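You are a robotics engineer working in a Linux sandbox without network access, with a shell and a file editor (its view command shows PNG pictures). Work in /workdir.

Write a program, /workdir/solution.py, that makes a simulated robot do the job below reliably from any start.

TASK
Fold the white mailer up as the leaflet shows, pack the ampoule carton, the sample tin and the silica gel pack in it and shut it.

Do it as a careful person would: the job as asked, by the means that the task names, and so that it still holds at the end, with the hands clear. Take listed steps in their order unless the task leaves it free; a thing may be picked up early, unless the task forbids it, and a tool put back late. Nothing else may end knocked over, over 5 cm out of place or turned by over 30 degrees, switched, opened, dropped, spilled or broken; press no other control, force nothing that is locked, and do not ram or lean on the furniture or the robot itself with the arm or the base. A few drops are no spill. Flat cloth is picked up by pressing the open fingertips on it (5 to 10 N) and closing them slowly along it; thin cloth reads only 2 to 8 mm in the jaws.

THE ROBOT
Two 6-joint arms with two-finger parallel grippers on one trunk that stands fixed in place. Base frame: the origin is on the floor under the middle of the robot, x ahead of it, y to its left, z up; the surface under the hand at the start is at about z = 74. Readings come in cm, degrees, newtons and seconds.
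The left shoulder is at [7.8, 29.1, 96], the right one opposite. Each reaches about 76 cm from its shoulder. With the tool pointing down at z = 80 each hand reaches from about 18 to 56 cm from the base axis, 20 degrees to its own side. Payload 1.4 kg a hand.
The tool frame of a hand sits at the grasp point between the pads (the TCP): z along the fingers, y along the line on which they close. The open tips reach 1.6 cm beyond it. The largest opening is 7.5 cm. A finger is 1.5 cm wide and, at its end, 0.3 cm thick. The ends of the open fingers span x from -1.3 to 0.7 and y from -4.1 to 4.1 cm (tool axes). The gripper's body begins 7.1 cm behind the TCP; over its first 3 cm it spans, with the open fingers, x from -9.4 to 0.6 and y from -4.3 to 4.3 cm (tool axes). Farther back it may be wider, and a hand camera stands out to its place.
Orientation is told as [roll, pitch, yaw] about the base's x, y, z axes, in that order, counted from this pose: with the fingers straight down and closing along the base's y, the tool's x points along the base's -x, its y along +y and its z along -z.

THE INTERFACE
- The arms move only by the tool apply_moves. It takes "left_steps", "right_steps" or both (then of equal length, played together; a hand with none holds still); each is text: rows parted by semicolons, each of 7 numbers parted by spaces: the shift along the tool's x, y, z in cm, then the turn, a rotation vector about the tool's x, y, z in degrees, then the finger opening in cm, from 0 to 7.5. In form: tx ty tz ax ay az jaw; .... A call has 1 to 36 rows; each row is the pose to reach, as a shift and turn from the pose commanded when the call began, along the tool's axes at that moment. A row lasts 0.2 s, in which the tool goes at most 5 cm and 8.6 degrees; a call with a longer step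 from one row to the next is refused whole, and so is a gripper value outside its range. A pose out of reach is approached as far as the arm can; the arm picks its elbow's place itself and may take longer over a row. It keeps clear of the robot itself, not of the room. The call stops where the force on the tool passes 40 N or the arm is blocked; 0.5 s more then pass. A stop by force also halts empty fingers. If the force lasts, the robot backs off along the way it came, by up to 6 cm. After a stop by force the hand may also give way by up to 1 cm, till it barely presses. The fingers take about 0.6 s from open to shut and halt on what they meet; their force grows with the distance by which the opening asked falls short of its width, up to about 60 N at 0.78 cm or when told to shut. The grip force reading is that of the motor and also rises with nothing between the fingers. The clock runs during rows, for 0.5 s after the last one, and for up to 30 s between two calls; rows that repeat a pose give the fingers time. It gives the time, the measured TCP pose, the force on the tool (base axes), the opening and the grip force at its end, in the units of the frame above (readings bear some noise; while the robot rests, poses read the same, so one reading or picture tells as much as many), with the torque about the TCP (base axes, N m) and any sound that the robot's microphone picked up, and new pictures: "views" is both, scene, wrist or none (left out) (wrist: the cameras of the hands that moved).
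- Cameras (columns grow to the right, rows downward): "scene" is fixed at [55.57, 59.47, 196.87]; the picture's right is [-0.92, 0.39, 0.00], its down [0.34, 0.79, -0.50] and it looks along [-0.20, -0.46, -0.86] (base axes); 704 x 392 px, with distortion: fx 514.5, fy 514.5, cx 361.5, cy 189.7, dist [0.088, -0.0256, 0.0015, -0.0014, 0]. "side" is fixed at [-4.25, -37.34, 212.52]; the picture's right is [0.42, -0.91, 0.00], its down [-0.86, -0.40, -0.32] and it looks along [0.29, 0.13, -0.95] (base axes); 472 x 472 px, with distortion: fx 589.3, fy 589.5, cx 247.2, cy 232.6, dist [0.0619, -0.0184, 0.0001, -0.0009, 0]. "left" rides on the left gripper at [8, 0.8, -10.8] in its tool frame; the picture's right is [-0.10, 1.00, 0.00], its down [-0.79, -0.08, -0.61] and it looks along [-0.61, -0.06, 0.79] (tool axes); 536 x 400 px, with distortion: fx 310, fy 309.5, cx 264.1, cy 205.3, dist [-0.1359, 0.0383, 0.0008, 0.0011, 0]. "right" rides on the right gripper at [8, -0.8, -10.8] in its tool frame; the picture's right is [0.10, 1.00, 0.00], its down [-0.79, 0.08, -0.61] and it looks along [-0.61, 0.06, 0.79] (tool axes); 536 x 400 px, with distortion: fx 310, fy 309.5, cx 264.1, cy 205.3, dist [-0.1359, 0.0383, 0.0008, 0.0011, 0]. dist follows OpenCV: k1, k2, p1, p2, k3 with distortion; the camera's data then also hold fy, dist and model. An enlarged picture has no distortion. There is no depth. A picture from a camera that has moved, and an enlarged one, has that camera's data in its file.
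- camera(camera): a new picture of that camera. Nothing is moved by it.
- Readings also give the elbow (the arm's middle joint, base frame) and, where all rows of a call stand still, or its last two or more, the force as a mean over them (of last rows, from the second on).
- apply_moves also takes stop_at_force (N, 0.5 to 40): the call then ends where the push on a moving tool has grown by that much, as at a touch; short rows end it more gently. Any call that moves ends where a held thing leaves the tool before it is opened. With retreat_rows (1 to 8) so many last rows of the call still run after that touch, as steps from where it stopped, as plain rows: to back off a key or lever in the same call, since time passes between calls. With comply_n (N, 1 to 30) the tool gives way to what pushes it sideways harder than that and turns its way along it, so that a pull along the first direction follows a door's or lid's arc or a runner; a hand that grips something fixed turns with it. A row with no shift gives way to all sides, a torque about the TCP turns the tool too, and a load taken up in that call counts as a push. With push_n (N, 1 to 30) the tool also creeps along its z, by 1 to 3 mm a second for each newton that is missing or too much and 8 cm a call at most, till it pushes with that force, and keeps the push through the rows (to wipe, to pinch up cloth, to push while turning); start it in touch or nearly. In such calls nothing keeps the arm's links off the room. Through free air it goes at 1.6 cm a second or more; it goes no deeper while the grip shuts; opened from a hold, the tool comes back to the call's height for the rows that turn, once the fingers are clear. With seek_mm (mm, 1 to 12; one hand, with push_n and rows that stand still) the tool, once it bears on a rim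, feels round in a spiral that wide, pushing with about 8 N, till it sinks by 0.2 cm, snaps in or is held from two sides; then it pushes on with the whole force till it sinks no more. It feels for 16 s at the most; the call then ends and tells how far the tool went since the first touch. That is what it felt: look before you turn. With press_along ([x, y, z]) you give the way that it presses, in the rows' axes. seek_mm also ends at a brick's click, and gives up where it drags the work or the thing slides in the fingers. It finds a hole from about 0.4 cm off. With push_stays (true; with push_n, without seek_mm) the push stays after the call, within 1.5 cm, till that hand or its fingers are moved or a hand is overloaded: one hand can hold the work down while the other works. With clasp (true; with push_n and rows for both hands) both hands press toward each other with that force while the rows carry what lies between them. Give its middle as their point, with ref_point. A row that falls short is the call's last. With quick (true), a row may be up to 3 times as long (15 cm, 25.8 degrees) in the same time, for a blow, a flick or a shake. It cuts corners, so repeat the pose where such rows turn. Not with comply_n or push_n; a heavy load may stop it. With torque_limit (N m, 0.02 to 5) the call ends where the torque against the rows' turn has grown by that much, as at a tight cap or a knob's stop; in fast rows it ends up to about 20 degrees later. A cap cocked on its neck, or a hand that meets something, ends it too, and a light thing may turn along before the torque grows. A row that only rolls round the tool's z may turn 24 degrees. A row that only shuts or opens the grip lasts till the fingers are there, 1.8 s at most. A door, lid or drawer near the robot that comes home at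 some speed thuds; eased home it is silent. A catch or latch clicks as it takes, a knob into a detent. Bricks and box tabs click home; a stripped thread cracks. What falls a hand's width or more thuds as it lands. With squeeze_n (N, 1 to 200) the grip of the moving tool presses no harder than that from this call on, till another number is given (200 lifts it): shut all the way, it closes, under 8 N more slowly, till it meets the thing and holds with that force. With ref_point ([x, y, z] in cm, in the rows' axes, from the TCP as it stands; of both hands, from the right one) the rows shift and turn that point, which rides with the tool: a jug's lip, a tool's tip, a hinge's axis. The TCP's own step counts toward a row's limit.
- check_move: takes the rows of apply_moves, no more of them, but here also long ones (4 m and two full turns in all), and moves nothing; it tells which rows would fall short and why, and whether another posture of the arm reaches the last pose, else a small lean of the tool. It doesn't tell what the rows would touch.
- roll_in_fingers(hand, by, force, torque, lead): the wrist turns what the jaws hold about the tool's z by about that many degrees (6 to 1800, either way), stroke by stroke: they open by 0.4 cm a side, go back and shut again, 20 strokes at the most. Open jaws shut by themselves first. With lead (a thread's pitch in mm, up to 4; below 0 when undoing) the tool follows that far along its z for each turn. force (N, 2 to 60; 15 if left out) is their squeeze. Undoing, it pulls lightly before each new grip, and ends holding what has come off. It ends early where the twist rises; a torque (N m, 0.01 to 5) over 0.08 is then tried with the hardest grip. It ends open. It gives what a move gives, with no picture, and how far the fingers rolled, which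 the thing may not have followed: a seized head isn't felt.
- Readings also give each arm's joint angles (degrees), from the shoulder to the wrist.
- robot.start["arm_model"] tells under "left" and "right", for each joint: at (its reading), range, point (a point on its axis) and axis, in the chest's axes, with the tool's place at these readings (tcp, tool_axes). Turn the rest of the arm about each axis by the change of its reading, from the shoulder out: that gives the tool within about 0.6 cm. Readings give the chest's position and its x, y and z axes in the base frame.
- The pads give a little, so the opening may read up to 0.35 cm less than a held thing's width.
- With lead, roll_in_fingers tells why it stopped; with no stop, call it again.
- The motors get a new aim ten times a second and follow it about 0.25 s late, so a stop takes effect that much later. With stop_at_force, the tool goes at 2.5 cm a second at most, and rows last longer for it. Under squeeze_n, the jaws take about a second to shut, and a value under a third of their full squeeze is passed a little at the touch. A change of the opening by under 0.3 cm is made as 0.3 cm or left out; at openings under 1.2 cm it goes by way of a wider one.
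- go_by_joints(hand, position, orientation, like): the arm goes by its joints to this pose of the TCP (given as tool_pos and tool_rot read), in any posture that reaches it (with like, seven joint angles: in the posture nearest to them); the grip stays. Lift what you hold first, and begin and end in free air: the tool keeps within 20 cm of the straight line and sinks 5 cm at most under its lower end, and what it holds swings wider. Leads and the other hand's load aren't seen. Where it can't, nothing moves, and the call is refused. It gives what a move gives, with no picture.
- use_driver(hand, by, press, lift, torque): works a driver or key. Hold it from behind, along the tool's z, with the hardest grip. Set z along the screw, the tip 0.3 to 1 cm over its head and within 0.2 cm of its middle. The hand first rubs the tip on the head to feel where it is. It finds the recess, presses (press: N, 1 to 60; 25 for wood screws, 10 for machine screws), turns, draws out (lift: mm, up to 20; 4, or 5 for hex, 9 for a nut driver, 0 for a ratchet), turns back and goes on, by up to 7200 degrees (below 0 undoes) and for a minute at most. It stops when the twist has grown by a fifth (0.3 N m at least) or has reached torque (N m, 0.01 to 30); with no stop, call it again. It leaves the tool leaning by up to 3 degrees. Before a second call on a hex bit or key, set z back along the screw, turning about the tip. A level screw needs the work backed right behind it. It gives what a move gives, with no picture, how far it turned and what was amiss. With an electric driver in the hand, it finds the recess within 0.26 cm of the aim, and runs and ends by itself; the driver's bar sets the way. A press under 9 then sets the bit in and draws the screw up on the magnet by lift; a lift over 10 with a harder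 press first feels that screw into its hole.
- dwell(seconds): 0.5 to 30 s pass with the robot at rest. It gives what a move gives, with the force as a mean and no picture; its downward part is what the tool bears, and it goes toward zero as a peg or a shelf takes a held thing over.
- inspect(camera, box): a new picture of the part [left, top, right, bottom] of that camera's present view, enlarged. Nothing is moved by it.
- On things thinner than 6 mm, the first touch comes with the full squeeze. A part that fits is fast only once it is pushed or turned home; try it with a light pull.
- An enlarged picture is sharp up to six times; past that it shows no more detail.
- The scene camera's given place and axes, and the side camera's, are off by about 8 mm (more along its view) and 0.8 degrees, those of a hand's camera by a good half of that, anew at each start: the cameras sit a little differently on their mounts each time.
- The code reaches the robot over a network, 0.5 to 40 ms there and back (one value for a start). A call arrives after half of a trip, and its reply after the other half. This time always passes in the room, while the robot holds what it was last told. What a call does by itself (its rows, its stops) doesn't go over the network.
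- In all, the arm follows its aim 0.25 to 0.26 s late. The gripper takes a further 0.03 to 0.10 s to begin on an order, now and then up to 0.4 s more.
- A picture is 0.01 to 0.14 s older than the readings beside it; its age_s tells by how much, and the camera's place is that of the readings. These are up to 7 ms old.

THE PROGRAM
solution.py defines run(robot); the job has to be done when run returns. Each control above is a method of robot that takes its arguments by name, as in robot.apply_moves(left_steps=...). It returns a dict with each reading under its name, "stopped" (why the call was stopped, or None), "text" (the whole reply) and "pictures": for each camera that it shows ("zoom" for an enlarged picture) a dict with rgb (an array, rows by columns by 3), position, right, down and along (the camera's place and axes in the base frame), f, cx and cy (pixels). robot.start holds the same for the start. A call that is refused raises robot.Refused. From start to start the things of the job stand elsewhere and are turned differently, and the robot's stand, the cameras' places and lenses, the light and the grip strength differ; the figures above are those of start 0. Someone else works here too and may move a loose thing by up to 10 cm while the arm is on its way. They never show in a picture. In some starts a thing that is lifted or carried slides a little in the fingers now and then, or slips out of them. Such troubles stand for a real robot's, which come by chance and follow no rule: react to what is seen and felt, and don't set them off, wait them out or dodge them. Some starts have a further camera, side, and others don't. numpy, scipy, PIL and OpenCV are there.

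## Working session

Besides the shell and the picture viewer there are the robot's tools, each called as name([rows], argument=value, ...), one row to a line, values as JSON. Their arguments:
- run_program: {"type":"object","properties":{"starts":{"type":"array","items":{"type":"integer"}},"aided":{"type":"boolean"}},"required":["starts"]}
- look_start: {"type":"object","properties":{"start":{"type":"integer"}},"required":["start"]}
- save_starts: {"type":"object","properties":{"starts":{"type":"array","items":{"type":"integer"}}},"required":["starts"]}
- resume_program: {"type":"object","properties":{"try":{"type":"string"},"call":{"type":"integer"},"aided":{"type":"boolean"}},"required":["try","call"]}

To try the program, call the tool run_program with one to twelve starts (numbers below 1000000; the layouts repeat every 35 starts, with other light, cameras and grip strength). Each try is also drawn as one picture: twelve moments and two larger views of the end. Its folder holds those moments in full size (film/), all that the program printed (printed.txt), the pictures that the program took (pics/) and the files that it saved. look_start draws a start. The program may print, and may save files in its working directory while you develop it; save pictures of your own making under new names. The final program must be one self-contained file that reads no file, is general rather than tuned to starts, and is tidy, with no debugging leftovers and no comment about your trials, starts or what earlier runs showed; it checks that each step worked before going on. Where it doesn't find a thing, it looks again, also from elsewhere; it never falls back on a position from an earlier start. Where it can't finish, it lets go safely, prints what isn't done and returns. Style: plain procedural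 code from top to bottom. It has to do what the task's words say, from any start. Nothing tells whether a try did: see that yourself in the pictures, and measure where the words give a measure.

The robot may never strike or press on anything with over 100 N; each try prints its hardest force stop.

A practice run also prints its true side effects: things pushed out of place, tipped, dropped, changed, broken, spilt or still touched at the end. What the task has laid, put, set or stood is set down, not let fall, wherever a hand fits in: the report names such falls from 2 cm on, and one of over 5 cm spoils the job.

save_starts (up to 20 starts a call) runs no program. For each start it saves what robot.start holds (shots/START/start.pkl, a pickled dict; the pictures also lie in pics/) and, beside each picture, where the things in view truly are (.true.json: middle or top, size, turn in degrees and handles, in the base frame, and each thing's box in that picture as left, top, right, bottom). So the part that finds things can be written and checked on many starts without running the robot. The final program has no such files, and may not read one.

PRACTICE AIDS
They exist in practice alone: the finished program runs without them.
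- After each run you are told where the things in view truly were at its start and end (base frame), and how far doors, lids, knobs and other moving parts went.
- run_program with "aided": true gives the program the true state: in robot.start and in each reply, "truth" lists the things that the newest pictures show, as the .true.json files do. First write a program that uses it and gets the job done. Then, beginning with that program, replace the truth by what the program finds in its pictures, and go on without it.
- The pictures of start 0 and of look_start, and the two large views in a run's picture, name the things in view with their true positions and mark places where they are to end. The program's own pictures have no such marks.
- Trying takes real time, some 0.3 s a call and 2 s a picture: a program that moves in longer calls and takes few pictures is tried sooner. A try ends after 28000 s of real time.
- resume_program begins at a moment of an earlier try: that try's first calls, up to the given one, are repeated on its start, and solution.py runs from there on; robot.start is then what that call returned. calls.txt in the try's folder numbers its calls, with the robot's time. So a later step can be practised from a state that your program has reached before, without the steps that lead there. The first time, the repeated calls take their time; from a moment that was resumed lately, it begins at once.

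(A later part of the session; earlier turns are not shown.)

```bash
cd /workdir && cat src/head.py src/model.py src/arm.py
```

```text
"""Fold the white mailer, pack the carton, the tin and the gel pack in it and shut it.

Lengths are in cm and angles in degrees unless a name says otherwise."""
import re

import cv2
import numpy as np
from scipy.ndimage import map_coordinates, maximum_filter, uniform_filter
from scipy.spatial.transform import Rotation

HANDS = ("left", "right")
CAMERAS = (*HANDS, "scene")
S = {}


class Trouble(Exception):
    """A step did not work and cannot be made good."""


def turn(axis, degrees):
    """The rotation about a unit axis."""
    x, y, z = axis
    k = np.array([[0, -z, y], [z, 0, -x], [-y, x, 0.0]])
    a = np.radians(degrees)
    return np.eye(3) + np.sin(a) * k + (1 - np.cos(a)) * (k @ k)


def from_vector(degrees):
    size = np.linalg.norm(degrees)
    return turn(np.asarray(degrees) / size, size) if size > 1e-12 else np.eye(3)


def to_vector(rot):
    return np.degrees(Rotation.from_matrix(rot).as_rotvec())


def unit(v):
    v = np.asarray(v, float)
    return v / np.linalg.norm(v, axis=-1, keepdims=True)


def wrap(degrees):
    return (degrees + 180) % 360 - 180


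def cross(a, b):
    return a[..., [1, 2, 0]] * b[..., [2, 0, 1]] - a[..., [2, 0, 1]] * b[..., [1, 2, 0]]


X, Y, Z = np.eye(3)
# ---------------------------------------------------------------- the mailer's shape
TABLE = 74.0
CARD = 0.25


def mirrored(outline):
    return [(-x, y) for x, y in outline]


def flipped(outline):
    return [(x, -y) for x, y in outline]


def make_panels():
    """Name -> (parent, point on the crease, crease direction, outline), all as on the flat blank.

    x runs to the mailer's right and y toward its lid. A positive angle folds a panel up."""
    ear = [(9.0, 6.15), (14.2, 6.25), (14.55, 6.65), (14.55, 10.6), (12.05, 12.0), (9.0, 12.25)]
    wall = [(9.32, -6.05), (15.83, -6.05), (15.83, 6.05), (9.32, 6.05)]
    top = [(15.83, -5.7), (16.5, -5.7), (16.5, 5.7), (15.83, 5.7)]
    inner = [(16.5, -5.68), (22.92, -5.37), (22.92, 5.37), (16.5, 5.68)]
    wing = [(8.21, 12.65), (9.8, 13.1), (11.2, 14.1), (12.6, 15.7), (13.88, 17.7), (13.88, 21.45), (8.21, 23.4)]
    tuck = [(7.83, 23.84), (7.83, 27.8), (7.25, 29.1), (5.9, 29.7)]
    notch = [(1.0, -12.42), (0.7, -11.7), (0.0, -11.42), (-0.7, -11.7), (-1.0, -12.42)]
    panels = {
        "base": (None, (0, -5.9), (1, 0), [(-9.32, -5.9), (9.32, -5.9), (9.32, 5.9), (-9.32, 5.9)]),
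        "front": ("base", (0, -5.9), (-1, 0), [(-9.0, -12.42), (-9.0, -5.9), (9.0, -5.9), (9.0, -12.42)] + notch),
        "back": ("base", (0, 5.9), (1, 0), [(-9.0, 5.9), (9.0, 5.9), (9.0, 12.4), (-9.0, 12.4)]),
        "lid": ("back", (0, 12.4), (1, 0), [(-8.21, 12.4), (8.21, 12.4), (8.21, 23.84), (-8.21, 23.84)]),
        "tuck": ("lid", (0, 23.84), (1, 0), tuck + mirrored(tuck)[::-1]),
    }
    for name, s in (("R", 1), ("L", -1)):
        side = list if s > 0 else mirrored
        panels["front ear " + name] = ("front", (9.0 * s, 0), (0, -s), side(flipped(ear)))
        panels["back ear " + name] = ("back", (9.0 * s, 0), (0, -s), side(ear))
        panels["wall " + name] = ("base", (9.32 * s, 0), (0, -s), side(wall))
        panels["top " + name] = ("wall " + name, (15.83 * s, 0), (0, -s), side(top))
        panels["inner " + name] = ("top " + name, (16.5 * s, 0), (0, -s), side(inner))
        panels["wing " + name] = ("lid", (8.21 * s, 0), (0, -s), side(wing))
    return panels


PANELS = make_panels()


def panel_frames(angles):
    """Name -> (rotation, shift) that take a panel from the flat blank to its place when the creases have these angles."""
    frames = {}
    for name, (parent, point, direction, _) in PANELS.items():
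        rot, shift = frames.get(parent, (np.eye(3), np.zeros(3)))
        bend, point = turn((*direction, 0), angles.get(name, 0)), np.array([*point, CARD / 2])
        frames[name] = (rot @ bend, shift + rot @ (point - bend @ point))
    return frames


def on_panel(name, angles, x, y, off=0.0):
    """Where a point of a panel is in the mailer's frame; off leads from the card's middle to its inner face."""
    rot, shift = panel_frames(angles)[name]
    return rot @ (x, y, CARD / 2 + off) + shift
# ---------------------------------------------------------------- the arms
JOINTS = [0, 1, 3, 4, 5, 6]
DOWN = np.diag([-1.0, 1.0, -1.0])
TIP = np.array([-0.12, 0.0, 1.6])
STIFFNESS = np.array([260, 330, 320, 22, 17, 10.0])  # of the joints, N m per radian
# What is unknown about an arm: joint zeros, sag, base shift, base tilt, camera shift, camera tilt.
ERROR_MEAN = np.r_[np.zeros(6), 0, 0.03, 0.04, 0.55, 0.15, 0, np.zeros(12)]
ERROR_SPREAD = np.r_[0.4, 0.4, 0.4, 2.5, 2.5, 2.5, 0.001, 0.05, 0.08, 0.15, 0.2, 0.001,
                     1.2, 1.2, 0.8, 0.3, 0.4, 0.1, 0.45, 0.45, 0.45, 0.45, 0.45, 0.45]


def from_rpy(rpy):
    return turn(Z, rpy[2]) @ turn(Y, rpy[1]) @ turn(X, rpy[0]) @ DOWN


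def to_rpy(rot):
    return Rotation.from_matrix(rot @ DOWN).as_euler("xyz", degrees=True)


def set_up(robot):
    start = robot.start
    chest, axes = np.array(start["chest position"]), np.array(start["chest axes"]).T
    S.update(robot=robot, reply=start, arm={}, error={}, aim={}, jaw={}, meant={}, clicks=0, locked={},
             angles=dict.fromkeys(PANELS, 0.0), tints={}, things={}, packed=[], lays=[], sightings=[])
    for hand in HANDS:
        m = start["arm_model"][hand]
        S["arm"][hand] = dict(
            at=np.array(m["at"])[JOINTS], limits=np.array(m["range"])[JOINTS],
            points=np.array(m["point"])[JOINTS] @ axes.T + chest, axes=unit(np.array(m["axis"])[JOINTS] @ axes.T),
            tcp=axes @ m["tcp"] + chest, rot=Rotation.from_matrix(axes @ np.array(m["tool_axes"]).T).as_matrix())
        S["error"][hand] = ERROR_MEAN.copy()
        S["aim"][hand] = read_pose(hand)
        S["jaw"][hand] = start[hand + "_width"]


def read_pose(hand):
    return np.array(S["reply"][hand + "_tool_pos"]), from_rpy(S["reply"][hand + "_tool_rot"])


def read_joints(hand):
    return np.array(S["reply"][hand + "_joint angles"])[JOINTS]


def chain(hand, q):
    """The TCP's place and axes, and each joint's place and axis, as the motors would read them."""
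    arm = S["arm"][hand]
    rot, shift, points, axes = np.eye(3), np.zeros(3), [], []
    for point, axis, angle in zip(arm["points"], arm["axes"], q - arm["at"]):
        points.append(rot @ point + shift)
        axes.append(rot @ axis)
        rot = rot @ turn(axis, angle)
        shift = points[-1] - rot @ point
    return rot @ arm["tcp"] + shift, rot @ arm["rot"], np.array(points), np.array(axes)


def weight_torques(hand, q):
    p, rot, points, axes = chain(hand, q)
    middles = [(points[1] + points[2]) / 2, (points[2] + points[3]) / 2, points[4], p + rot @ (-4.4, 0, -10)]
    torques = np.zeros(6)
    for middle, mass, last in zip(middles, (1.3, 1.0, 0.7, 0.8), (2, 3, 4, 6)):
        torques[:last] += (axes[:last] * cross(middle - points[:last], -0.098 * mass * Z)).sum(1)
    return torques


def true_chain(hand, q, error=None, torques=None):
    """Like chain, but where the arm truly is."""
    error = S["error"][hand] if error is None else error
    torques = weight_torques(hand, q) if torques is None else torques
    p, rot, points, axes = chain(hand, q + error[:6] + error[6:12] * torques)
    foot, tilt = S["arm"][hand]["points"][0], from_vector(error[15:18])
    shift = foot + error[12:15] - tilt @ foot
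    return tilt @ p + shift, tilt @ rot, points @ tilt.T + shift, axes @ tilt.T


def solve(hand, tip, rot, q, rounds=30):
    """The joint readings that truly bring the fingertips to a pose, and by how much they miss it.

    Near the end of the reach the attitude gives way before the place does."""
    low, high = (S["arm"][hand]["limits"] + (2, -2)).T
    low[2] = 12
    for weight in (20, 4):
        for _ in range(rounds):
            p, now, points, axes = true_chain(hand, q)
            p = p + now @ TIP
            miss = np.r_[tip - p, np.radians(weight * to_vector(rot @ now.T))]
            if np.linalg.norm(miss) < 0.01:
                return q, 0.0
            jac = np.vstack([cross(axes, p - points).T, weight * axes.T])
            for _ in range(2):
                step = np.degrees(np.linalg.solve(jac.T @ jac + (0.5 + miss @ miss) * np.eye(6), jac.T @ miss))
                jac[:, ((q <= low) & (step < 0)) | ((q >= high) & (step > 0))] = 0
            q = np.clip(q + step * min(1, 25 / max(np.abs(step).max(), 1e-9)), low, high)
    return q, np.linalg.norm(miss)


def tip_pose(hand):
    """Where the middle between the fingertips truly is, and the tool's axes."""
    q = read_joints(hand)
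    p, rot = true_chain(hand, q)[:2]
    p = p + read_pose(hand)[0] - chain(hand, q)[0]
    return p + rot @ TIP, rot


def aimed_pose(hand):
    """The true pose that the arm was last told to take, and the joint readings that go with it."""
    p, rot = S["aim"][hand]
    q = read_joints(hand)
    for _ in range(4):
        now, now_rot, points, axes = chain(hand, q)
        jac = np.vstack([cross(axes, now - points).T, 20 * axes.T])
        miss = np.r_[p - now, np.radians(20 * to_vector(rot @ now_rot.T))]
        q = q + np.degrees(np.linalg.solve(jac.T @ jac + 0.5 * np.eye(6), jac.T @ miss))
    p, rot = true_chain(hand, q)[:2]
    return p + rot @ TIP, rot, q


def bridge(start, end):
    """Rows that lead from one (TCP place, axes) to another (TCP place, axes, opening) in allowed steps."""
    twist = to_vector(end[1] @ start[1].T)
    count = int(max(np.linalg.norm(end[0] - start[0]) / 1.0, np.linalg.norm(twist) / 4)) + 1
    return [(start[0] + t * (end[0] - start[0]), from_vector(t * twist) @ start[1], end[2])
            for t in np.arange(1, count + 1) / count]


def padded(rows):
    count = max(map(len, rows.values()))
    return {hand: poses + poses[-1:] * (count - len(poses)) for hand, poses in rows.items()}


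def send(rows, carrying=False, **options):
    """Play rows of (TCP place, axes, opening) as the motors read them, for one hand or both.

    Card that slides out of the jaws ends a call; the remaining rows are then played on.
    Gives False if the touch that was asked for by stop_at_force came."""
    for hand in rows:
        S["meant"].pop(hand, None)
    while len(next(iter(rows.values()))):
        steps = {}
        for hand, poses in rows.items():
            p0, rot0 = S["aim"][hand]
            steps[hand + "_steps"] = ";".join(
                " ".join("%.3f" % v for v in (*(rot0.T @ (p - p0)), *to_vector(rot0.T @ rot), np.clip(jaw, 0, 7.5)))
                for p, rot, jaw in poses[:36])
        reply = S["reply"] = S["robot"].apply_moves(**steps, **options)
        S["clicks"] += sum(line.count("click") for line in reply["text"].split("\n") if "heard" in line)
        for hand, poses in rows.items():
            S["aim"][hand], S["jaw"][hand] = poses[:36][-1][:2], poses[:36][-1][2]
        if reply["stopped"] and "left the tool" in reply["stopped"] and not carrying:
            row = int(re.search(r"row (\d+)", reply["stopped"]).group(1))
            rest = {hand: rows[hand][min(row, len(rows[hand]) - 1):] if hand in rows else [(*S["aim"][hand], S["jaw"][hand])]
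                    for hand in HANDS}
            S["aim"] = {hand: read_pose(hand) for hand in HANDS}
            lead = padded({hand: bridge(S["aim"][hand], rest[hand][0]) for hand in HANDS})
            rows = padded({hand: lead[hand] + rest[hand][1:] for hand in HANDS})
        elif reply["stopped"]:
            S["aim"], S["meant"] = {hand: read_pose(hand) for hand in HANDS}, {}
            if "stop_at_force" in options and "left the tool" not in reply["stopped"]:
                return False
            raise Trouble(reply["stopped"])
        else:
            for hand in rows:
                if hand + " hand out of reach" in reply["text"]:
                    take_up_aim(hand)
                    raise Trouble("the %s hand fell short of its pose" % hand)
            rows = {hand: poses[36:] for hand, poses in rows.items()}
    return True


def take_up_aim(hand):
    """Make the robot aim at the pose that the hand has, after a call that left its aim unknown."""
    p, rot = S["aim"][hand] = read_pose(hand)
    S["meant"].pop(hand, None)
    try:
        S["reply"] = S["robot"].go_by_joints(hand=hand, position=p.tolist(), orientation=to_rpy(rot).tolist())
    except S["robot"].Refused:
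        pass


def move(paths, step=2.5, **options):
    """Take the fingertips through true poses (tip, axes, opening[, push in N]), at most step cm in a row.

    paths holds one list of poses for each hand that moves; the lists are played together.
    A push is made by aiming the soft joints beyond the pose."""
    paths = {hand: [(np.asarray(pose[0], float), *pose[1:], np.zeros(3))[:4] for pose in path] for hand, path in paths.items()}
    last = {hand: meant_pose(hand) for hand in paths}
    joints = {hand: aimed_pose(hand)[2] for hand in paths}
    rows = {hand: [] for hand in paths}
    for i in range(max(map(len, paths.values()))):
        goals = {hand: path[min(i, len(path) - 1)] for hand, path in paths.items()}
        turns = {hand: to_vector(goals[hand][1] @ last[hand][1].T) for hand in paths}
        count = max(max(np.linalg.norm(goals[hand][0] - last[hand][0]) / step,
                        np.linalg.norm(goals[hand][3] - last[hand][3]) / 5,
                        np.linalg.norm(turns[hand]) / min(7.0, 3 + 2.5 * step), 1) for hand in paths)
        count = int(np.ceil(count - 1e-6))
        for hand in paths:
            (p0, rot0, jaw0, push0), (p1, _, jaw1, push1) = last[hand], goals[hand]
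            for t in np.arange(1, count + 1) / count:
                tip = p0 + t * (p1 - p0)
                q, miss = solve(hand, tip, from_vector(t * turns[hand]) @ rot0, joints[hand])
                if miss > 1.5:
                    raise Trouble("the %s hand cannot reach %s" % (hand, np.round(p1, 1)))
                joints[hand] = q
                points, axes = chain(hand, q)[2:]
                give = np.degrees(cross(axes, (tip - points) / 100) @ (push0 + t * (push1 - push0)) / STIFFNESS)
                rows[hand].append((*chain(hand, q + give)[:2], jaw0 + t * (jaw1 - jaw0)))
        last = goals
    done = send(rows, **options)
    if done:
        S["meant"].update(last)
    return done


def meant_pose(hand):
    """The last pose of the last path, or else the pose that the arm aims at."""
    return S["meant"].get(hand) or (*aimed_pose(hand)[:2], S["jaw"][hand], np.zeros(3))


def swing(hand, tip, rot, jaw=None, **options):
    """Go through free air by turning all joints evenly, and let the arm settle."""
    q0 = aimed_pose(hand)[2]
    for roll in (q0[5], 90, -90):
        q1, miss = solve(hand, np.asarray(tip, float), rot, np.r_[q0[:5], roll])
        if miss < 0.05:
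            break
    if miss > 1.5:
        raise Trouble("the %s hand cannot reach %s" % (hand, np.round(tip, 1)))
    jaw = S["jaw"][hand] if jaw is None else jaw
    for count in range(2, 200):
        poses = [S["aim"][hand]] + [chain(hand, q0 + t * (q1 - q0))[:2] for t in np.arange(1, count + 1) / count]
        if all(np.linalg.norm(b[0] - a[0]) < 4.5 and np.linalg.norm(to_vector(b[1] @ a[1].T)) < 8
               for a, b in zip(poses, poses[1:])):
            break
    return send({hand: [(p, r, jaw) for p, r in poses[1:] + poses[-1:] * 2]}, **options)
```

```bash
cd /workdir && cat src/touch.py src/fold.py
```

```text
# ---------------------------------------------------------------- touching the mailer
def W(x, y, z):
    """A point of the mailer's frame in the base frame."""
    origin, axes = box_frame()
    return origin + axes @ np.array([x, y, z], float)


def V(x, y, z):
    """A direction of the mailer's frame in the base frame."""
    return box_frame()[1] @ np.array([x, y, z], float)


def B(p):
    """A point of the base frame in the mailer's frame."""
    origin, axes = box_frame()
    return (p - origin) @ axes


def att(heading, lean=0, bank=0, side=1):
    """Tool axes relative to the mailer; side = -1 gives the mirror image.

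    The hand's broad side points along heading, it leans away from that side and banks to the right of it."""
    if side < 0:
        heading, bank = 180 - heading, -bank
    return turn(Z, S["box"][2] + heading) @ turn(X, bank) @ turn(Y, -lean) @ DOWN


def keyed(knots, attitudes, side=1):
    """An attitude that changes smoothly with an angle."""
    return lambda t: att(*[np.interp(t, knots, column) for column in zip(*attitudes)], side)


def normal(name, angles):
    return box_frame()[1] @ panel_frames(angles)[name][0][:, 2]


def tip_corners(rot, jaw):
    return np.array([[x, s * (jaw / 2 + y), 0] for x in (-0.67, 0.67) for s in (1, -1) for y in (0, 0.3)]) @ rot.T


def contact(name, angles, x, y, rot, jaw=0, face=-1, finger=0):
    """Where the hand must be for a fingertip to touch this point of a panel's outer (-1) or inner (1) face."""
    n = normal(name, angles) * face
    corners, off = tip_corners(rot, jaw), 0
    if finger:
        off = -rot[:, 1] * finger * jaw / 2
        corners = corners[(corners @ rot[:, 1]) * finger > 0] + off
    return W(*on_panel(name, angles, x, y, face * CARD / 2)) + off - n * (corners @ n).min()


def against(name, angles, x, y, rot, jaw=0, face=-1):
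    """Like contact, but the panel's edge may also rest on the side of a finger."""
    back = np.arange(0, 6.8, 0.15)[:, None]
    wide = 0.67 - np.linspace(0, 1, 6) * (1.35 + 0.9 * back)
    thick = jaw / 2 + np.interp(back, [0, 2.5, 6.7], [0.3, 0.8, 2.7]) + 0 * wide
    skin = np.vstack([np.c_[wide.ravel(), s * thick.ravel(), -(back + 0 * wide).ravel()] for s in (1, -1)])
    axes = box_frame()[1] @ panel_frames(angles)[name][0]
    local = skin @ rot.T @ axes + [x, y, 0]
    outline = np.array(PANELS[name][3], np.float32)
    over = np.array([cv2.pointPolygonTest(outline, (float(a), float(b)), False) >= 0 for a, b in local[:, :2]])
    return W(*on_panel(name, angles, x, y, face * CARD / 2)) - face * axes[:, 2] * (face * local[over, 2]).min()


def force(hand):
    return np.array(S["reply"][hand + "_contact_force"])


def hand_on(side):
    return HANDS[side > 0]


def named(panel, side):
    return panel + (" R" if side > 0 else " L")


def shift(hand, *ways, step=2.5):
    """Move a hand by these offsets from its last pose, keeping its attitude."""
    p, rot, jaw, _ = meant_pose(hand)
    move({hand: [(p + way, rot, jaw) for way in ways]}, step=step)


def set_jaw(hand, jaw):
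    p, rot, _, _ = meant_pose(hand)
    move({hand: [(p, rot, jaw)] * 2})
    return S["reply"][hand + "_width"]


def press(hand, newtons):
    """Press down where the hand is, without pushing sideways."""
    p, rot, jaw, push = meant_pose(hand)
    for wanted in (0.65 * newtons, newtons):
        push = push - (wanted * Z - force(hand)) * (0.6, 0.6, 1)
        move({hand: [(p, rot, jaw, push)]}, step=0.3)


def hold(hand, x, y, rot, newtons=20, jaw=0, above=5):
    """Come down on the card and pin it to the table."""
    def spot(height):
        return W(x, y, CARD + height) - Z * tip_corners(rot, jaw)[:, 2].min() * (jaw > 0)

    swing(hand, spot(above + 3), rot, jaw)
    before = S["box"]
    survey()
    if np.abs((S["box"] - before) / (2, 2, 6)).max() > 1:
        raise Trouble("the mailer has been moved")
    move({hand: [(spot(above), rot, jaw), (spot(1.2), rot, jaw)]}, step=2)
    move({hand: [(spot(0.03), rot, jaw), (spot(0.03), rot, jaw, -5 * Z)]}, step=0.3)
    press(hand, newtons)
    survey()


def let_up(hand, height):
    back = -0.8 * meant_pose(hand)[1][:, 2]
    shift(hand, 0 * back, back, back + height * Z, step=1.5)


def unpinch(hand):
    """Open the jaws and draw the hand back along its fingers."""
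    shift(hand, 0 * Z)
    set_jaw(hand, 3)
    shift(hand, -8 * meant_pose(hand)[1][:, 2], step=1.5)


def park(side):
    """Take a hand to its place beside and above the mailer, from where its camera sees it."""
    swing(hand_on(side), W(18 * side, -4, 16), att(165, 26, 0, side), 7.5)


def take_stock(ranges=None):
    """Park both hands, the one nearer to the middle first, and survey the mailer from there."""
    def wrist_out(side):
        p, rot = meant_pose(hand_on(side))[:2]
        return side * B(p + rot @ (-4.4, 0, -18))[0]

    for side in sorted((-1, 1), key=wrist_out):
        park(side)
    survey(ranges)


def put_down(hand):
    """If the hand holds a thing, lower it until it rests."""
    p, rot = tip_pose(hand)
    if S["reply"][hand + "_finger_force"] > 5 and S["reply"][hand + "_width"] > 2.5:
        try:
            move({hand: [(np.r_[p[:2], TABLE + 0.4], rot, 0)]}, step=0.4, stop_at_force=8, carrying=True)
        except Trouble as trouble:
            print("While putting down:", trouble)


def back_off():
    """Let go of whatever the hands touch and draw them clear, by any way that is free."""
    for side in sorted((-1, 1), key=lambda side: abs(force(hand_on(side))[2])):
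        hand = hand_on(side)
        put_down(hand)
        p, rot = tip_pose(hand)
        low = max(0, TABLE + 14 - p[2])
        back, out = -min(low, 9) * rot[:, 2], -5 * side * Y
        for ways in ([0.3 * back, back, back + (low - back[2]) * Z + out], [low * Z, low * Z + out], [out]):
            try:
                if S["reply"][hand + "_finger_force"] > 5:
                    set_jaw(hand, min(7.5, S["reply"][hand + "_width"] + 1.5))
                shift(hand, *ways, step=1)
                break
            except Trouble as trouble:
                print("While drawing back:", trouble)
# ---------------------------------------------------------------- folding the tray
def lift_wing():
    """Bend the left lid wing up by its edge, so that a finger can get under the blank there."""
    hold("right", 1, 17.5, att(118, 35), 22)
    holding = meant_pose("right")
    rot, jaw, inward, radius = att(90, 20, -14), 3, V(1, 0, 0), 5.67
    corners = tip_corners(rot, jaw)
    lowest = corners[corners[:, 2] < corners[:, 2].min() + 0.3]
    edge = W(-13.88, 19.2, 0) - Z * corners[:, 2].min() - inward * (lowest @ inward).max()

    def at(angle, overlap, up=0):
        a = np.radians(angle)
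        return edge + (radius * (1 - np.cos(a)) + overlap) * inward + (radius * np.sin(a) + up) * Z, rot, jaw

    def countering(newtons):
        return (*holding[:3], holding[3] - newtons * inward)

    swing("left", *at(0, -0.35, 6))
    move({"left": [at(0, -0.35, 0.8)]})
    move({"left": [at(0, -0.35, -0.25)]}, step=0.3)
    edge = edge + (tip_pose("left")[0] - edge)[2] * Z
    move({"left": [at(0, -0.35, -0.05), at(0, 3.4, 0.07)], "right": [countering(0), countering(6)]}, step=0.4)
    move({"left": [at(0, 3.4, 0.97)]}, step=0.12)
    move({"left": [at(angle, 3.4, 0.1) for angle in np.linspace(15, 34, 4)]}, step=0.35)
    move({"left": [at(34, -2.2), at(0, -1, 1)], "right": [countering(0)]}, step=1.2)
    move({"left": [at(0, -1, 0.1)]}, step=0.3)
    move({"left": [at(0, 2, 0.15), at(15, 2.2, -0.2), at(30, 2, -0.6), at(45, 1.4, -1)], "right": [countering(3)]}, step=0.5)
    move({"left": [at(angle, 0.9, -1.3) for angle in (55, 62, 70)], "right": [countering(0)]}, step=0.7)
    shift("left", V(-5, 0, 0), V(-7, 0, 2), step=1)
    let_up("right", 5)


def under_lid(crease, angle):
    """The left hand's pose under the lid when all beyond a crease has been lifted by this angle."""
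    rot = keyed([0, 90, 130], [(95, 12, -56), (80, 0, -50), (80, 5, -35)])(angle)
    p = against("lid", {crease: angle}, -6.6, 18.5, rot) + V(np.interp(angle, [0, 20, 50], [-2.6, -1.3, 0]), 0, 0)
    return np.r_[p[:2], max(p[2], TABLE + 0.9)], rot, 0


def slip_under_wing():
    rot = under_lid("back", 0)[1]
    swing("left", W(-19, 18.5, 6), rot, 0)
    move({"left": [(W(-17, 18.5, 3), rot, 0), (W(-14.5, 18.5, 0.7), rot, 0), (W(-11, 18.5, 0.7), rot, 0)]}, step=1)


def crease_front():
    """Pin the front wall and lift the rest of the blank, so that the wall stays up far enough for a finger."""
    hold("right", 0, -9, att(168, 22), jaw=4.2)
    slip_under_wing()
    move({"left": [under_lid("base", angle) for angle in (2, 6, 12, 20)]}, step=0.7)
    move({"left": [under_lid("base", angle) for angle in np.linspace(28, 60, 5)]}, step=1.5)
    move({"left": [under_lid("base", angle) for angle in (50, 40, 30, 20, 10, 2)]}, step=2)
    shift("left", V(-7, 0, 0), V(-11, 0, 6), step=2)
    let_up("right", 5)


def fold_back():
    """Fold the back wall far over, so that it springs back upright. The holding hand bends the lid back meanwhile."""
    hold("right", 3, -3, att(125, 22, -27), 22)
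    slip_under_wing()
    move({"left": [under_lid("back", angle) for angle in (2, 6, 12, 20, 30, 45)]}, step=0.8)
    move({"left": [under_lid("back", angle) for angle in np.linspace(55, 110, 7)]}, step=1.5)

    def at(angle, newtons, ahead=0, y=11.3):
        rot = att(42, 12, -36) if y > 12.4 else keyed([120, 150], [(10, 35, -31), (5, 29, -30)])(angle)
        return contact("back", {"back": angle}, -4.7, y, rot), rot, 0, newtons * normal("back", {"back": angle + ahead})

    move({"left": [at(111, 3, 0, 14.5), at(113, 5)]}, step=0.7)
    move({"left": [at(125, 6), at(135, 9)]}, step=0.4)
    for knot in ((145, 18, 5), (151, 22, 5), (156, 26), (160, 29), (162, 30)):
        if np.linalg.norm(force("left")) < 31:
            move({"left": [at(*knot)] * 2}, step=0.3)
    move({"left": [at(*knot) for knot in ((152, 8, 5), (140, 5, 5), (130, 3), (115, 2), (100, 0), (90, 0))]}, step=0.6)
    shift("left", V(-3, 1.5, 0), V(-9, 4, 0), V(-14, 3, -1))
    move({"left": [(W(-22, 0, 12), att(45, 20, -10), 0)]})
    let_up("right", 7)


def fold_front():
    """Get a finger under the front wall and fold it far over, so that it springs back upright."""
    hold("right", 5.5, 2, att(180, 25, -4), above=8)

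    def at(angle, newtons=0, ahead=0, deeper=0):
        rot = keyed([17, 85, 150, 170], [(176, 14, -17), (174, 26, -15), (171, 34, -8), (171, 32, -4)], -1)(angle)
        p = against("front", {"front": angle}, -4.5, -np.interp(angle, [100, 140], [11, 11.5]), rot) + V(0, deeper, 0)
        return p, rot, 0, newtons * normal("front", {"front": angle + ahead})

    rot = at(0)[1]
    swing("left", W(-10, -12, 11), att(4, 14, 8), 0)
    move({"left": [(W(-4.5, -13.4, 8), rot, 0), (W(-4.5, -13.4, 3), rot, 0)]})
    if S["angles"]["front"] < 45:
        move({"left": [(W(-4.5, -13.2, 0.5), rot, 0)]}, step=1)
        move({"left": [(W(-4.5, -11.5, 0.5), rot, 0), (W(-4.5, -10, 0.6), rot, 0), at(30, deeper=1.8), at(45, deeper=1.5)]},
             step=0.4)
    move({"left": [at(60, 5), at(75, 5)]}, step=0.6)
    survey({"front": (20, max(70, S["angles"]["front"]), 95)})
    move({"left": [at(angle, 5) for angle in (90, 105, 120, 135)]}, step=0.6)
    for knot in ((145, 13, 10), (153, 17, 10), (158, 20, 5), (162, 23)):
        if np.linalg.norm(force("left")) < 29:
            move({"left": [at(*knot)] * 2}, step=0.3)
    move({"left": [at(*knot) for knot in ((152, 8, 5), (140, 5, 5), (120, 3), (100, 1), (85,), (75,))]}, step=0.6)
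    shift("left", V(0, -2.5, 0), V(-3, -3, 7))
    let_up("right", 9)


# The hand's attitudes while an ear is at -45, 25, 95, 128 and 160 degrees, told as for the right hand.
EAR_ATTITUDES = {
    "back ear R": [(0, -45, -2), (30, -4, 29), (38, 0, 33), (48, 6, 35), (48, 14, 42)],
    "back ear L": [(95, 4, 52), (83, 18, 47), (74, 23, 33), (60, 23, 32), (52, 20, 35)],
    "front ear R": [(39, 11, 0), (45, 11, 5), (130, 27, 16), (149, 39, 26), (179, 35, 17)],
    "front ear L": [(22, 2, 12), (52, 18, 25), (96, 36, 36), (150, 39, 23), (180, 35, 17)]}


def fold_ear(side, wall):
    hand, name = hand_on(side), named(wall + " ear", side)
    first = min(S["angles"][name] - 4, 40)

    def at(angle, gap=0):
        angles = {**S["angles"], name: angle}
        rot = keyed([-45, 25, 95, 128, 160], EAR_ATTITUDES[name], side)(angle)
        y = np.interp(angle, [-45, 25, 95, 140], [7.8 if name == "back ear L" else 9.6, 8.4 if wall == "back" else 9, 9.3, 8.3])
        p = (against if angle < 100 else contact)(name, angles, 13.4 * side, y if wall == "back" else -y, rot)
        return p - gap * normal(name, angles), rot, 0

    p, rot, _ = at(first, 1.1)
    way = -5 * rot[:, 2] if wall == "back" else V(2 * side, 0, 4.5)
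    swing(hand, W(22 * side, 0, 11), att(75, 5, 25, side), 0)
    swing(hand, p + 1.7 * way + Z, rot, 0)
    move({hand: [(p + way, rot, 0), (p, rot, 0), at(first, 0.2)]}, step=1.2)
    move({hand: [at(angle) for angle in np.linspace(first, 145, 13)[1:]]}, step=0.8)
    move({hand: [at(160)] * 2}, step=0.4)
    move({hand: [at(angle) for angle in np.linspace(160, 72, 6)[1:]]}, step=1.2)
    shift(hand, V(2 * side, 0, 1), V(7 * side, 0, 7))


def pin_base(side):
    """Hold the base down from inside with the hand of this side."""
    if side > 0:
        hold("right", 5.5, 2, att(180, 25, -4), 18, above=9)
    else:
        hold("left", -4.5, -0.5, att(0, 25), 16, above=9)


def fold_ears(side):
    """Fold the back ear and the front ear of one side far over, so that they stay in."""
    pin_base(-side)
    for wall in ("back", "front"):
        if S["angles"][named(wall + " ear", side)] < 62:
            fold_ear(side, wall)
    let_up(hand_on(-side), 9)


def straighten_walls():
    """Folding the ears leans the front and back walls outward; push them upright again."""
    pin_base(-1)

    def front(angle, newtons=0):
        rot = att(176, 20, -15)
        return against("front", {"front": angle}, 5, -10.5, rot), rot, 0, newtons * normal("front", {"front": angle})

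    def back(angle, newtons=0):
        rot = att(0, -45, 5)
        return contact("back", {"back": angle}, 8, 9.3, rot), rot, 0, newtons * normal("back", {"back": angle})

    p, rot = front(58)[:2]
    swing("right", p + 7 * Z, rot, 0)
    move({"right": [front(58), front(68)]})
    move({"right": [front(85, 2), front(97, 5), front(97, 5), front(85, 1), front(72)]}, step=0.4)
    move({"right": [(p + 7 * Z, rot, 0)]})
    p, rot = back(55)[:2]
    swing("right", W(22, 0, 10), att(60, 0, 20), 0)
    swing("right", p + V(12, 0, 5), rot, 0)
    move({"right": [(p + V(6, 0, 0), rot, 0), back(55), back(68)]}, step=1.2)
    move({"right": [back(85, 3), back(97, 7), back(97, 7), back(85, 1), back(70)]}, step=0.4)
    move({"right": [(p + V(6, 0, 0), rot, 0), (p + V(12, 0, 5), rot, 0)]})
    swing("right", W(22, 0, 12), att(70, 5, 20), 0)
    let_up("left", 9)


def front_grip(side, angle, jaw=0, up=0):
    """The pose in which a hand has the front wall between its fingers while the wall stands at this angle."""
    return W(*on_panel("front", {"front": angle}, 2.5 * side, -9.4 - up)), turn(V(1, 0, 0), 90 - angle) @ att(180, 33, 0, side), jaw


def tilt_front(side, start, end):
    """Turn the front wall, which the hand of this side grips, from one angle to another."""
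    hand = hand_on(side)
    p, rot, jaw, push = meant_pose(hand)
    p = p + front_grip(side, end)[0] - front_grip(side, start)[0]
    move({hand: [(p, turn(V(1, 0, 0), start - end) @ rot, jaw, push)]}, step=0.3)
    S["angles"]["front"] = end


def pinch(hand, pose):
    """Come down astride a wall and shut the jaws on it. pose(jaw, up) gives the hand's pose."""
    swing(hand, *pose(3.5, 7.5))
    before = S["box"]
    survey()
    if np.abs((S["box"] - before) / (2, 2, 6)).max() > 1:
        raise Trouble("the mailer has been moved")
    move({hand: [pose(3.5, 6), pose(3.5, 0)]}, step=1.2)
    move({hand: [pose(0, 0)] * 3})
    if not 0.1 < S["reply"][hand + "_width"] < 0.7:
        raise Trouble("the %s hand did not get hold of the card" % hand)


def raise_side(side, first):
    """Lift the tray a little by its front wall, slide a finger under the side flap and stand the outer wall up."""
    hand, holder, wall = hand_on(side), hand_on(-side), named("wall", side)
    front = S["angles"]["front"]
    pinch(holder, lambda jaw, up: front_grip(-side, front, jaw, up))
    survey()
    attitude = keyed([0, 45, 90], [(90, 8, 52), (90, 14, 50), (90, 22, 42)], side)
    p, rot, jaw, _ = meant_pose(holder)

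    def low(x, y, z):
        return W(x * side, y, z), attitude(0), 0

    def at(angle):
        p = contact(named("inner", side), {wall: angle, named("top", side): 8}, 17.3 * side, -2, attitude(angle))
        return p, attitude(angle), 0, 4 * normal(wall, {wall: angle})

    swing(hand, *low(26, -3, 7))
    move({hand: [low(25.5, -3, 2), low(24.5, -3, 1)], holder: [(p, rot, jaw), (p + 2.5 * Z, rot, jaw)]}, step=1)
    move({hand: [low(22, -3, 1), low(21.8, -3, 2)]}, step=0.7)
    move({hand: [low(21.6, -3, 2.6)], holder: [(p, rot, jaw, -5 * Z)]}, step=0.4)
    if first:
        tilt_front(-side, front, 78)
    press(holder, 16)
    S["angles"].update({named("top", side): 6, named("inner", side): 5})
    survey({wall: (-5, 7, 20)})
    if on_panel(named("inner", side), S["angles"], 22.9 * side, 0)[2] < 1.2:
        raise Trouble("the finger did not get under the side flap")
    move({hand: [low(20.8, -2.5, 4.3), low(19.5, -2.5, 5.6), low(17.5, -2.5, 5.6)]}, step=0.7)
    move({hand: [at(angle) for angle in (33, 45, 60, 75, 90)]}, step=0.5)
    S["angles"].update({named("front ear", side): 90, named("back ear", side): 90, named("top", side): 5})
    survey({wall: (30, 88, 92)})
    if S["angles"][wall] < 72:
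        raise Trouble("the side wall did not come up")
    tilt_front(-side, 78 if first else front, 88)


def stand_back_wall(side):
    """Take the free back ear of this side between the fingers and pull the back wall upright by it."""
    hand, name = hand_on(side), named("back ear", side)
    wall, ear = S["angles"]["back"], S["angles"][name]

    def at(angle, ear_angle, jaw, up=0, newtons=0):
        rot = turn(V(1, 0, 0), angle - 90) @ att(90, 25, 0, side)
        p = W(*on_panel(name, {"back": angle, name: ear_angle}, 12.6 * side, 9.6))
        return p - up * rot[:, 2], rot, jaw, -newtons * Z

    swing(hand, *at(wall, ear, 3.5, 8)[:3])
    move({hand: [at(wall, ear, 3.5)]}, step=1.2)
    move({hand: [at(wall, ear + 6, 0)] * 3})
    move({hand: [at(86, ear + 6, 0, 0, 1)] * 2 + [at(91, ear + 6, 0, 0, 3)] * 2}, step=0.3)
    unpinch(hand)


def seat_side(side, heights):
    """Squeeze the double wall and drag it down, once from each height, until its tabs click into their slots."""
    hand, rot, clicks = hand_on(side), att(90, 30, 0, side), S["clicks"]
    for x, z in heights:
        move({hand: [(W(x * side, -0.7, z), rot, 2.5)]}, step=0.5)
        set_jaw(hand, 0.8)
        move({hand: [(W(8.95 * side, -0.7, max(1.1, z - 1.1)), rot, 0.8, -10 * Z)] * 2}, step=0.3)
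        set_jaw(hand, 2.5)
        if S["clicks"] > clicks:
            break
    set_jaw(hand, 3)
    move({hand: [(W(8.95 * side, -0.7, 9), rot, 3)]}, step=1.5)


def fold_side(side):
    """Stand a side wall up, roll its inner wall over the ears and seat it."""
    hand, holder = hand_on(side), hand_on(-side)
    wall, top, inner = (named(panel, side) for panel in ("wall", "top", "inner"))
    first, clicks = S["angles"][named("wall", -side)] < 70, S["clicks"]
    raise_side(side, first)
    attitude = keyed([0, 45, 90, 130, 180], [(90, 22, 42), (90, 22, 40), (90, 25, 28), (90, 28, 14), (90, 30, 2)], side)

    def at(rolled):
        angles, rot = {wall: 90, top: min(rolled, 80), inner: max(rolled - 80, 0)}, attitude(rolled)
        x = np.interp(rolled, [45, 90, 120, 155], [18.8, 19.3, 19.85, 22]) * side
        span = np.interp(rolled, [40, 75, 180], [11.5, 9.6, 9.45]) - side * on_panel(inner, angles, x, 0, -CARD / 2)[0]
        jaw = max(0, span / abs(rot[:, 1] @ V(1, 0, 0)))
        push = np.interp(rolled, [0, 20, 75, 120], [4, 5, 4, 0]) * normal(inner, angles)
        return contact(inner, angles, x, -0.7, rot, jaw, finger=side), rot, jaw, push

    move({hand: [at(rolled) for rolled in np.r_[np.linspace(12, 75, 7), np.linspace(84, 120, 5)]]}, step=0.6)
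    if first:
        unpinch(holder)
        stand_back_wall(-side)
    move({hand: [at(rolled) for rolled in np.linspace(128, 160, 5)]}, step=0.6)
    if not first:
        unpinch(holder)
    seat_side(side, [(8.6, 1.4)] + [(8.95, 2.6)] * 3)
    S["angles"].update({"back": 89, "front": 88, top: 81})
    if S["clicks"] > clicks:
        S["locked"].update({wall: 89.6, top: 82, inner: 97.3, named("front ear", side): 89.5, named("back ear", side): 89.5})
```

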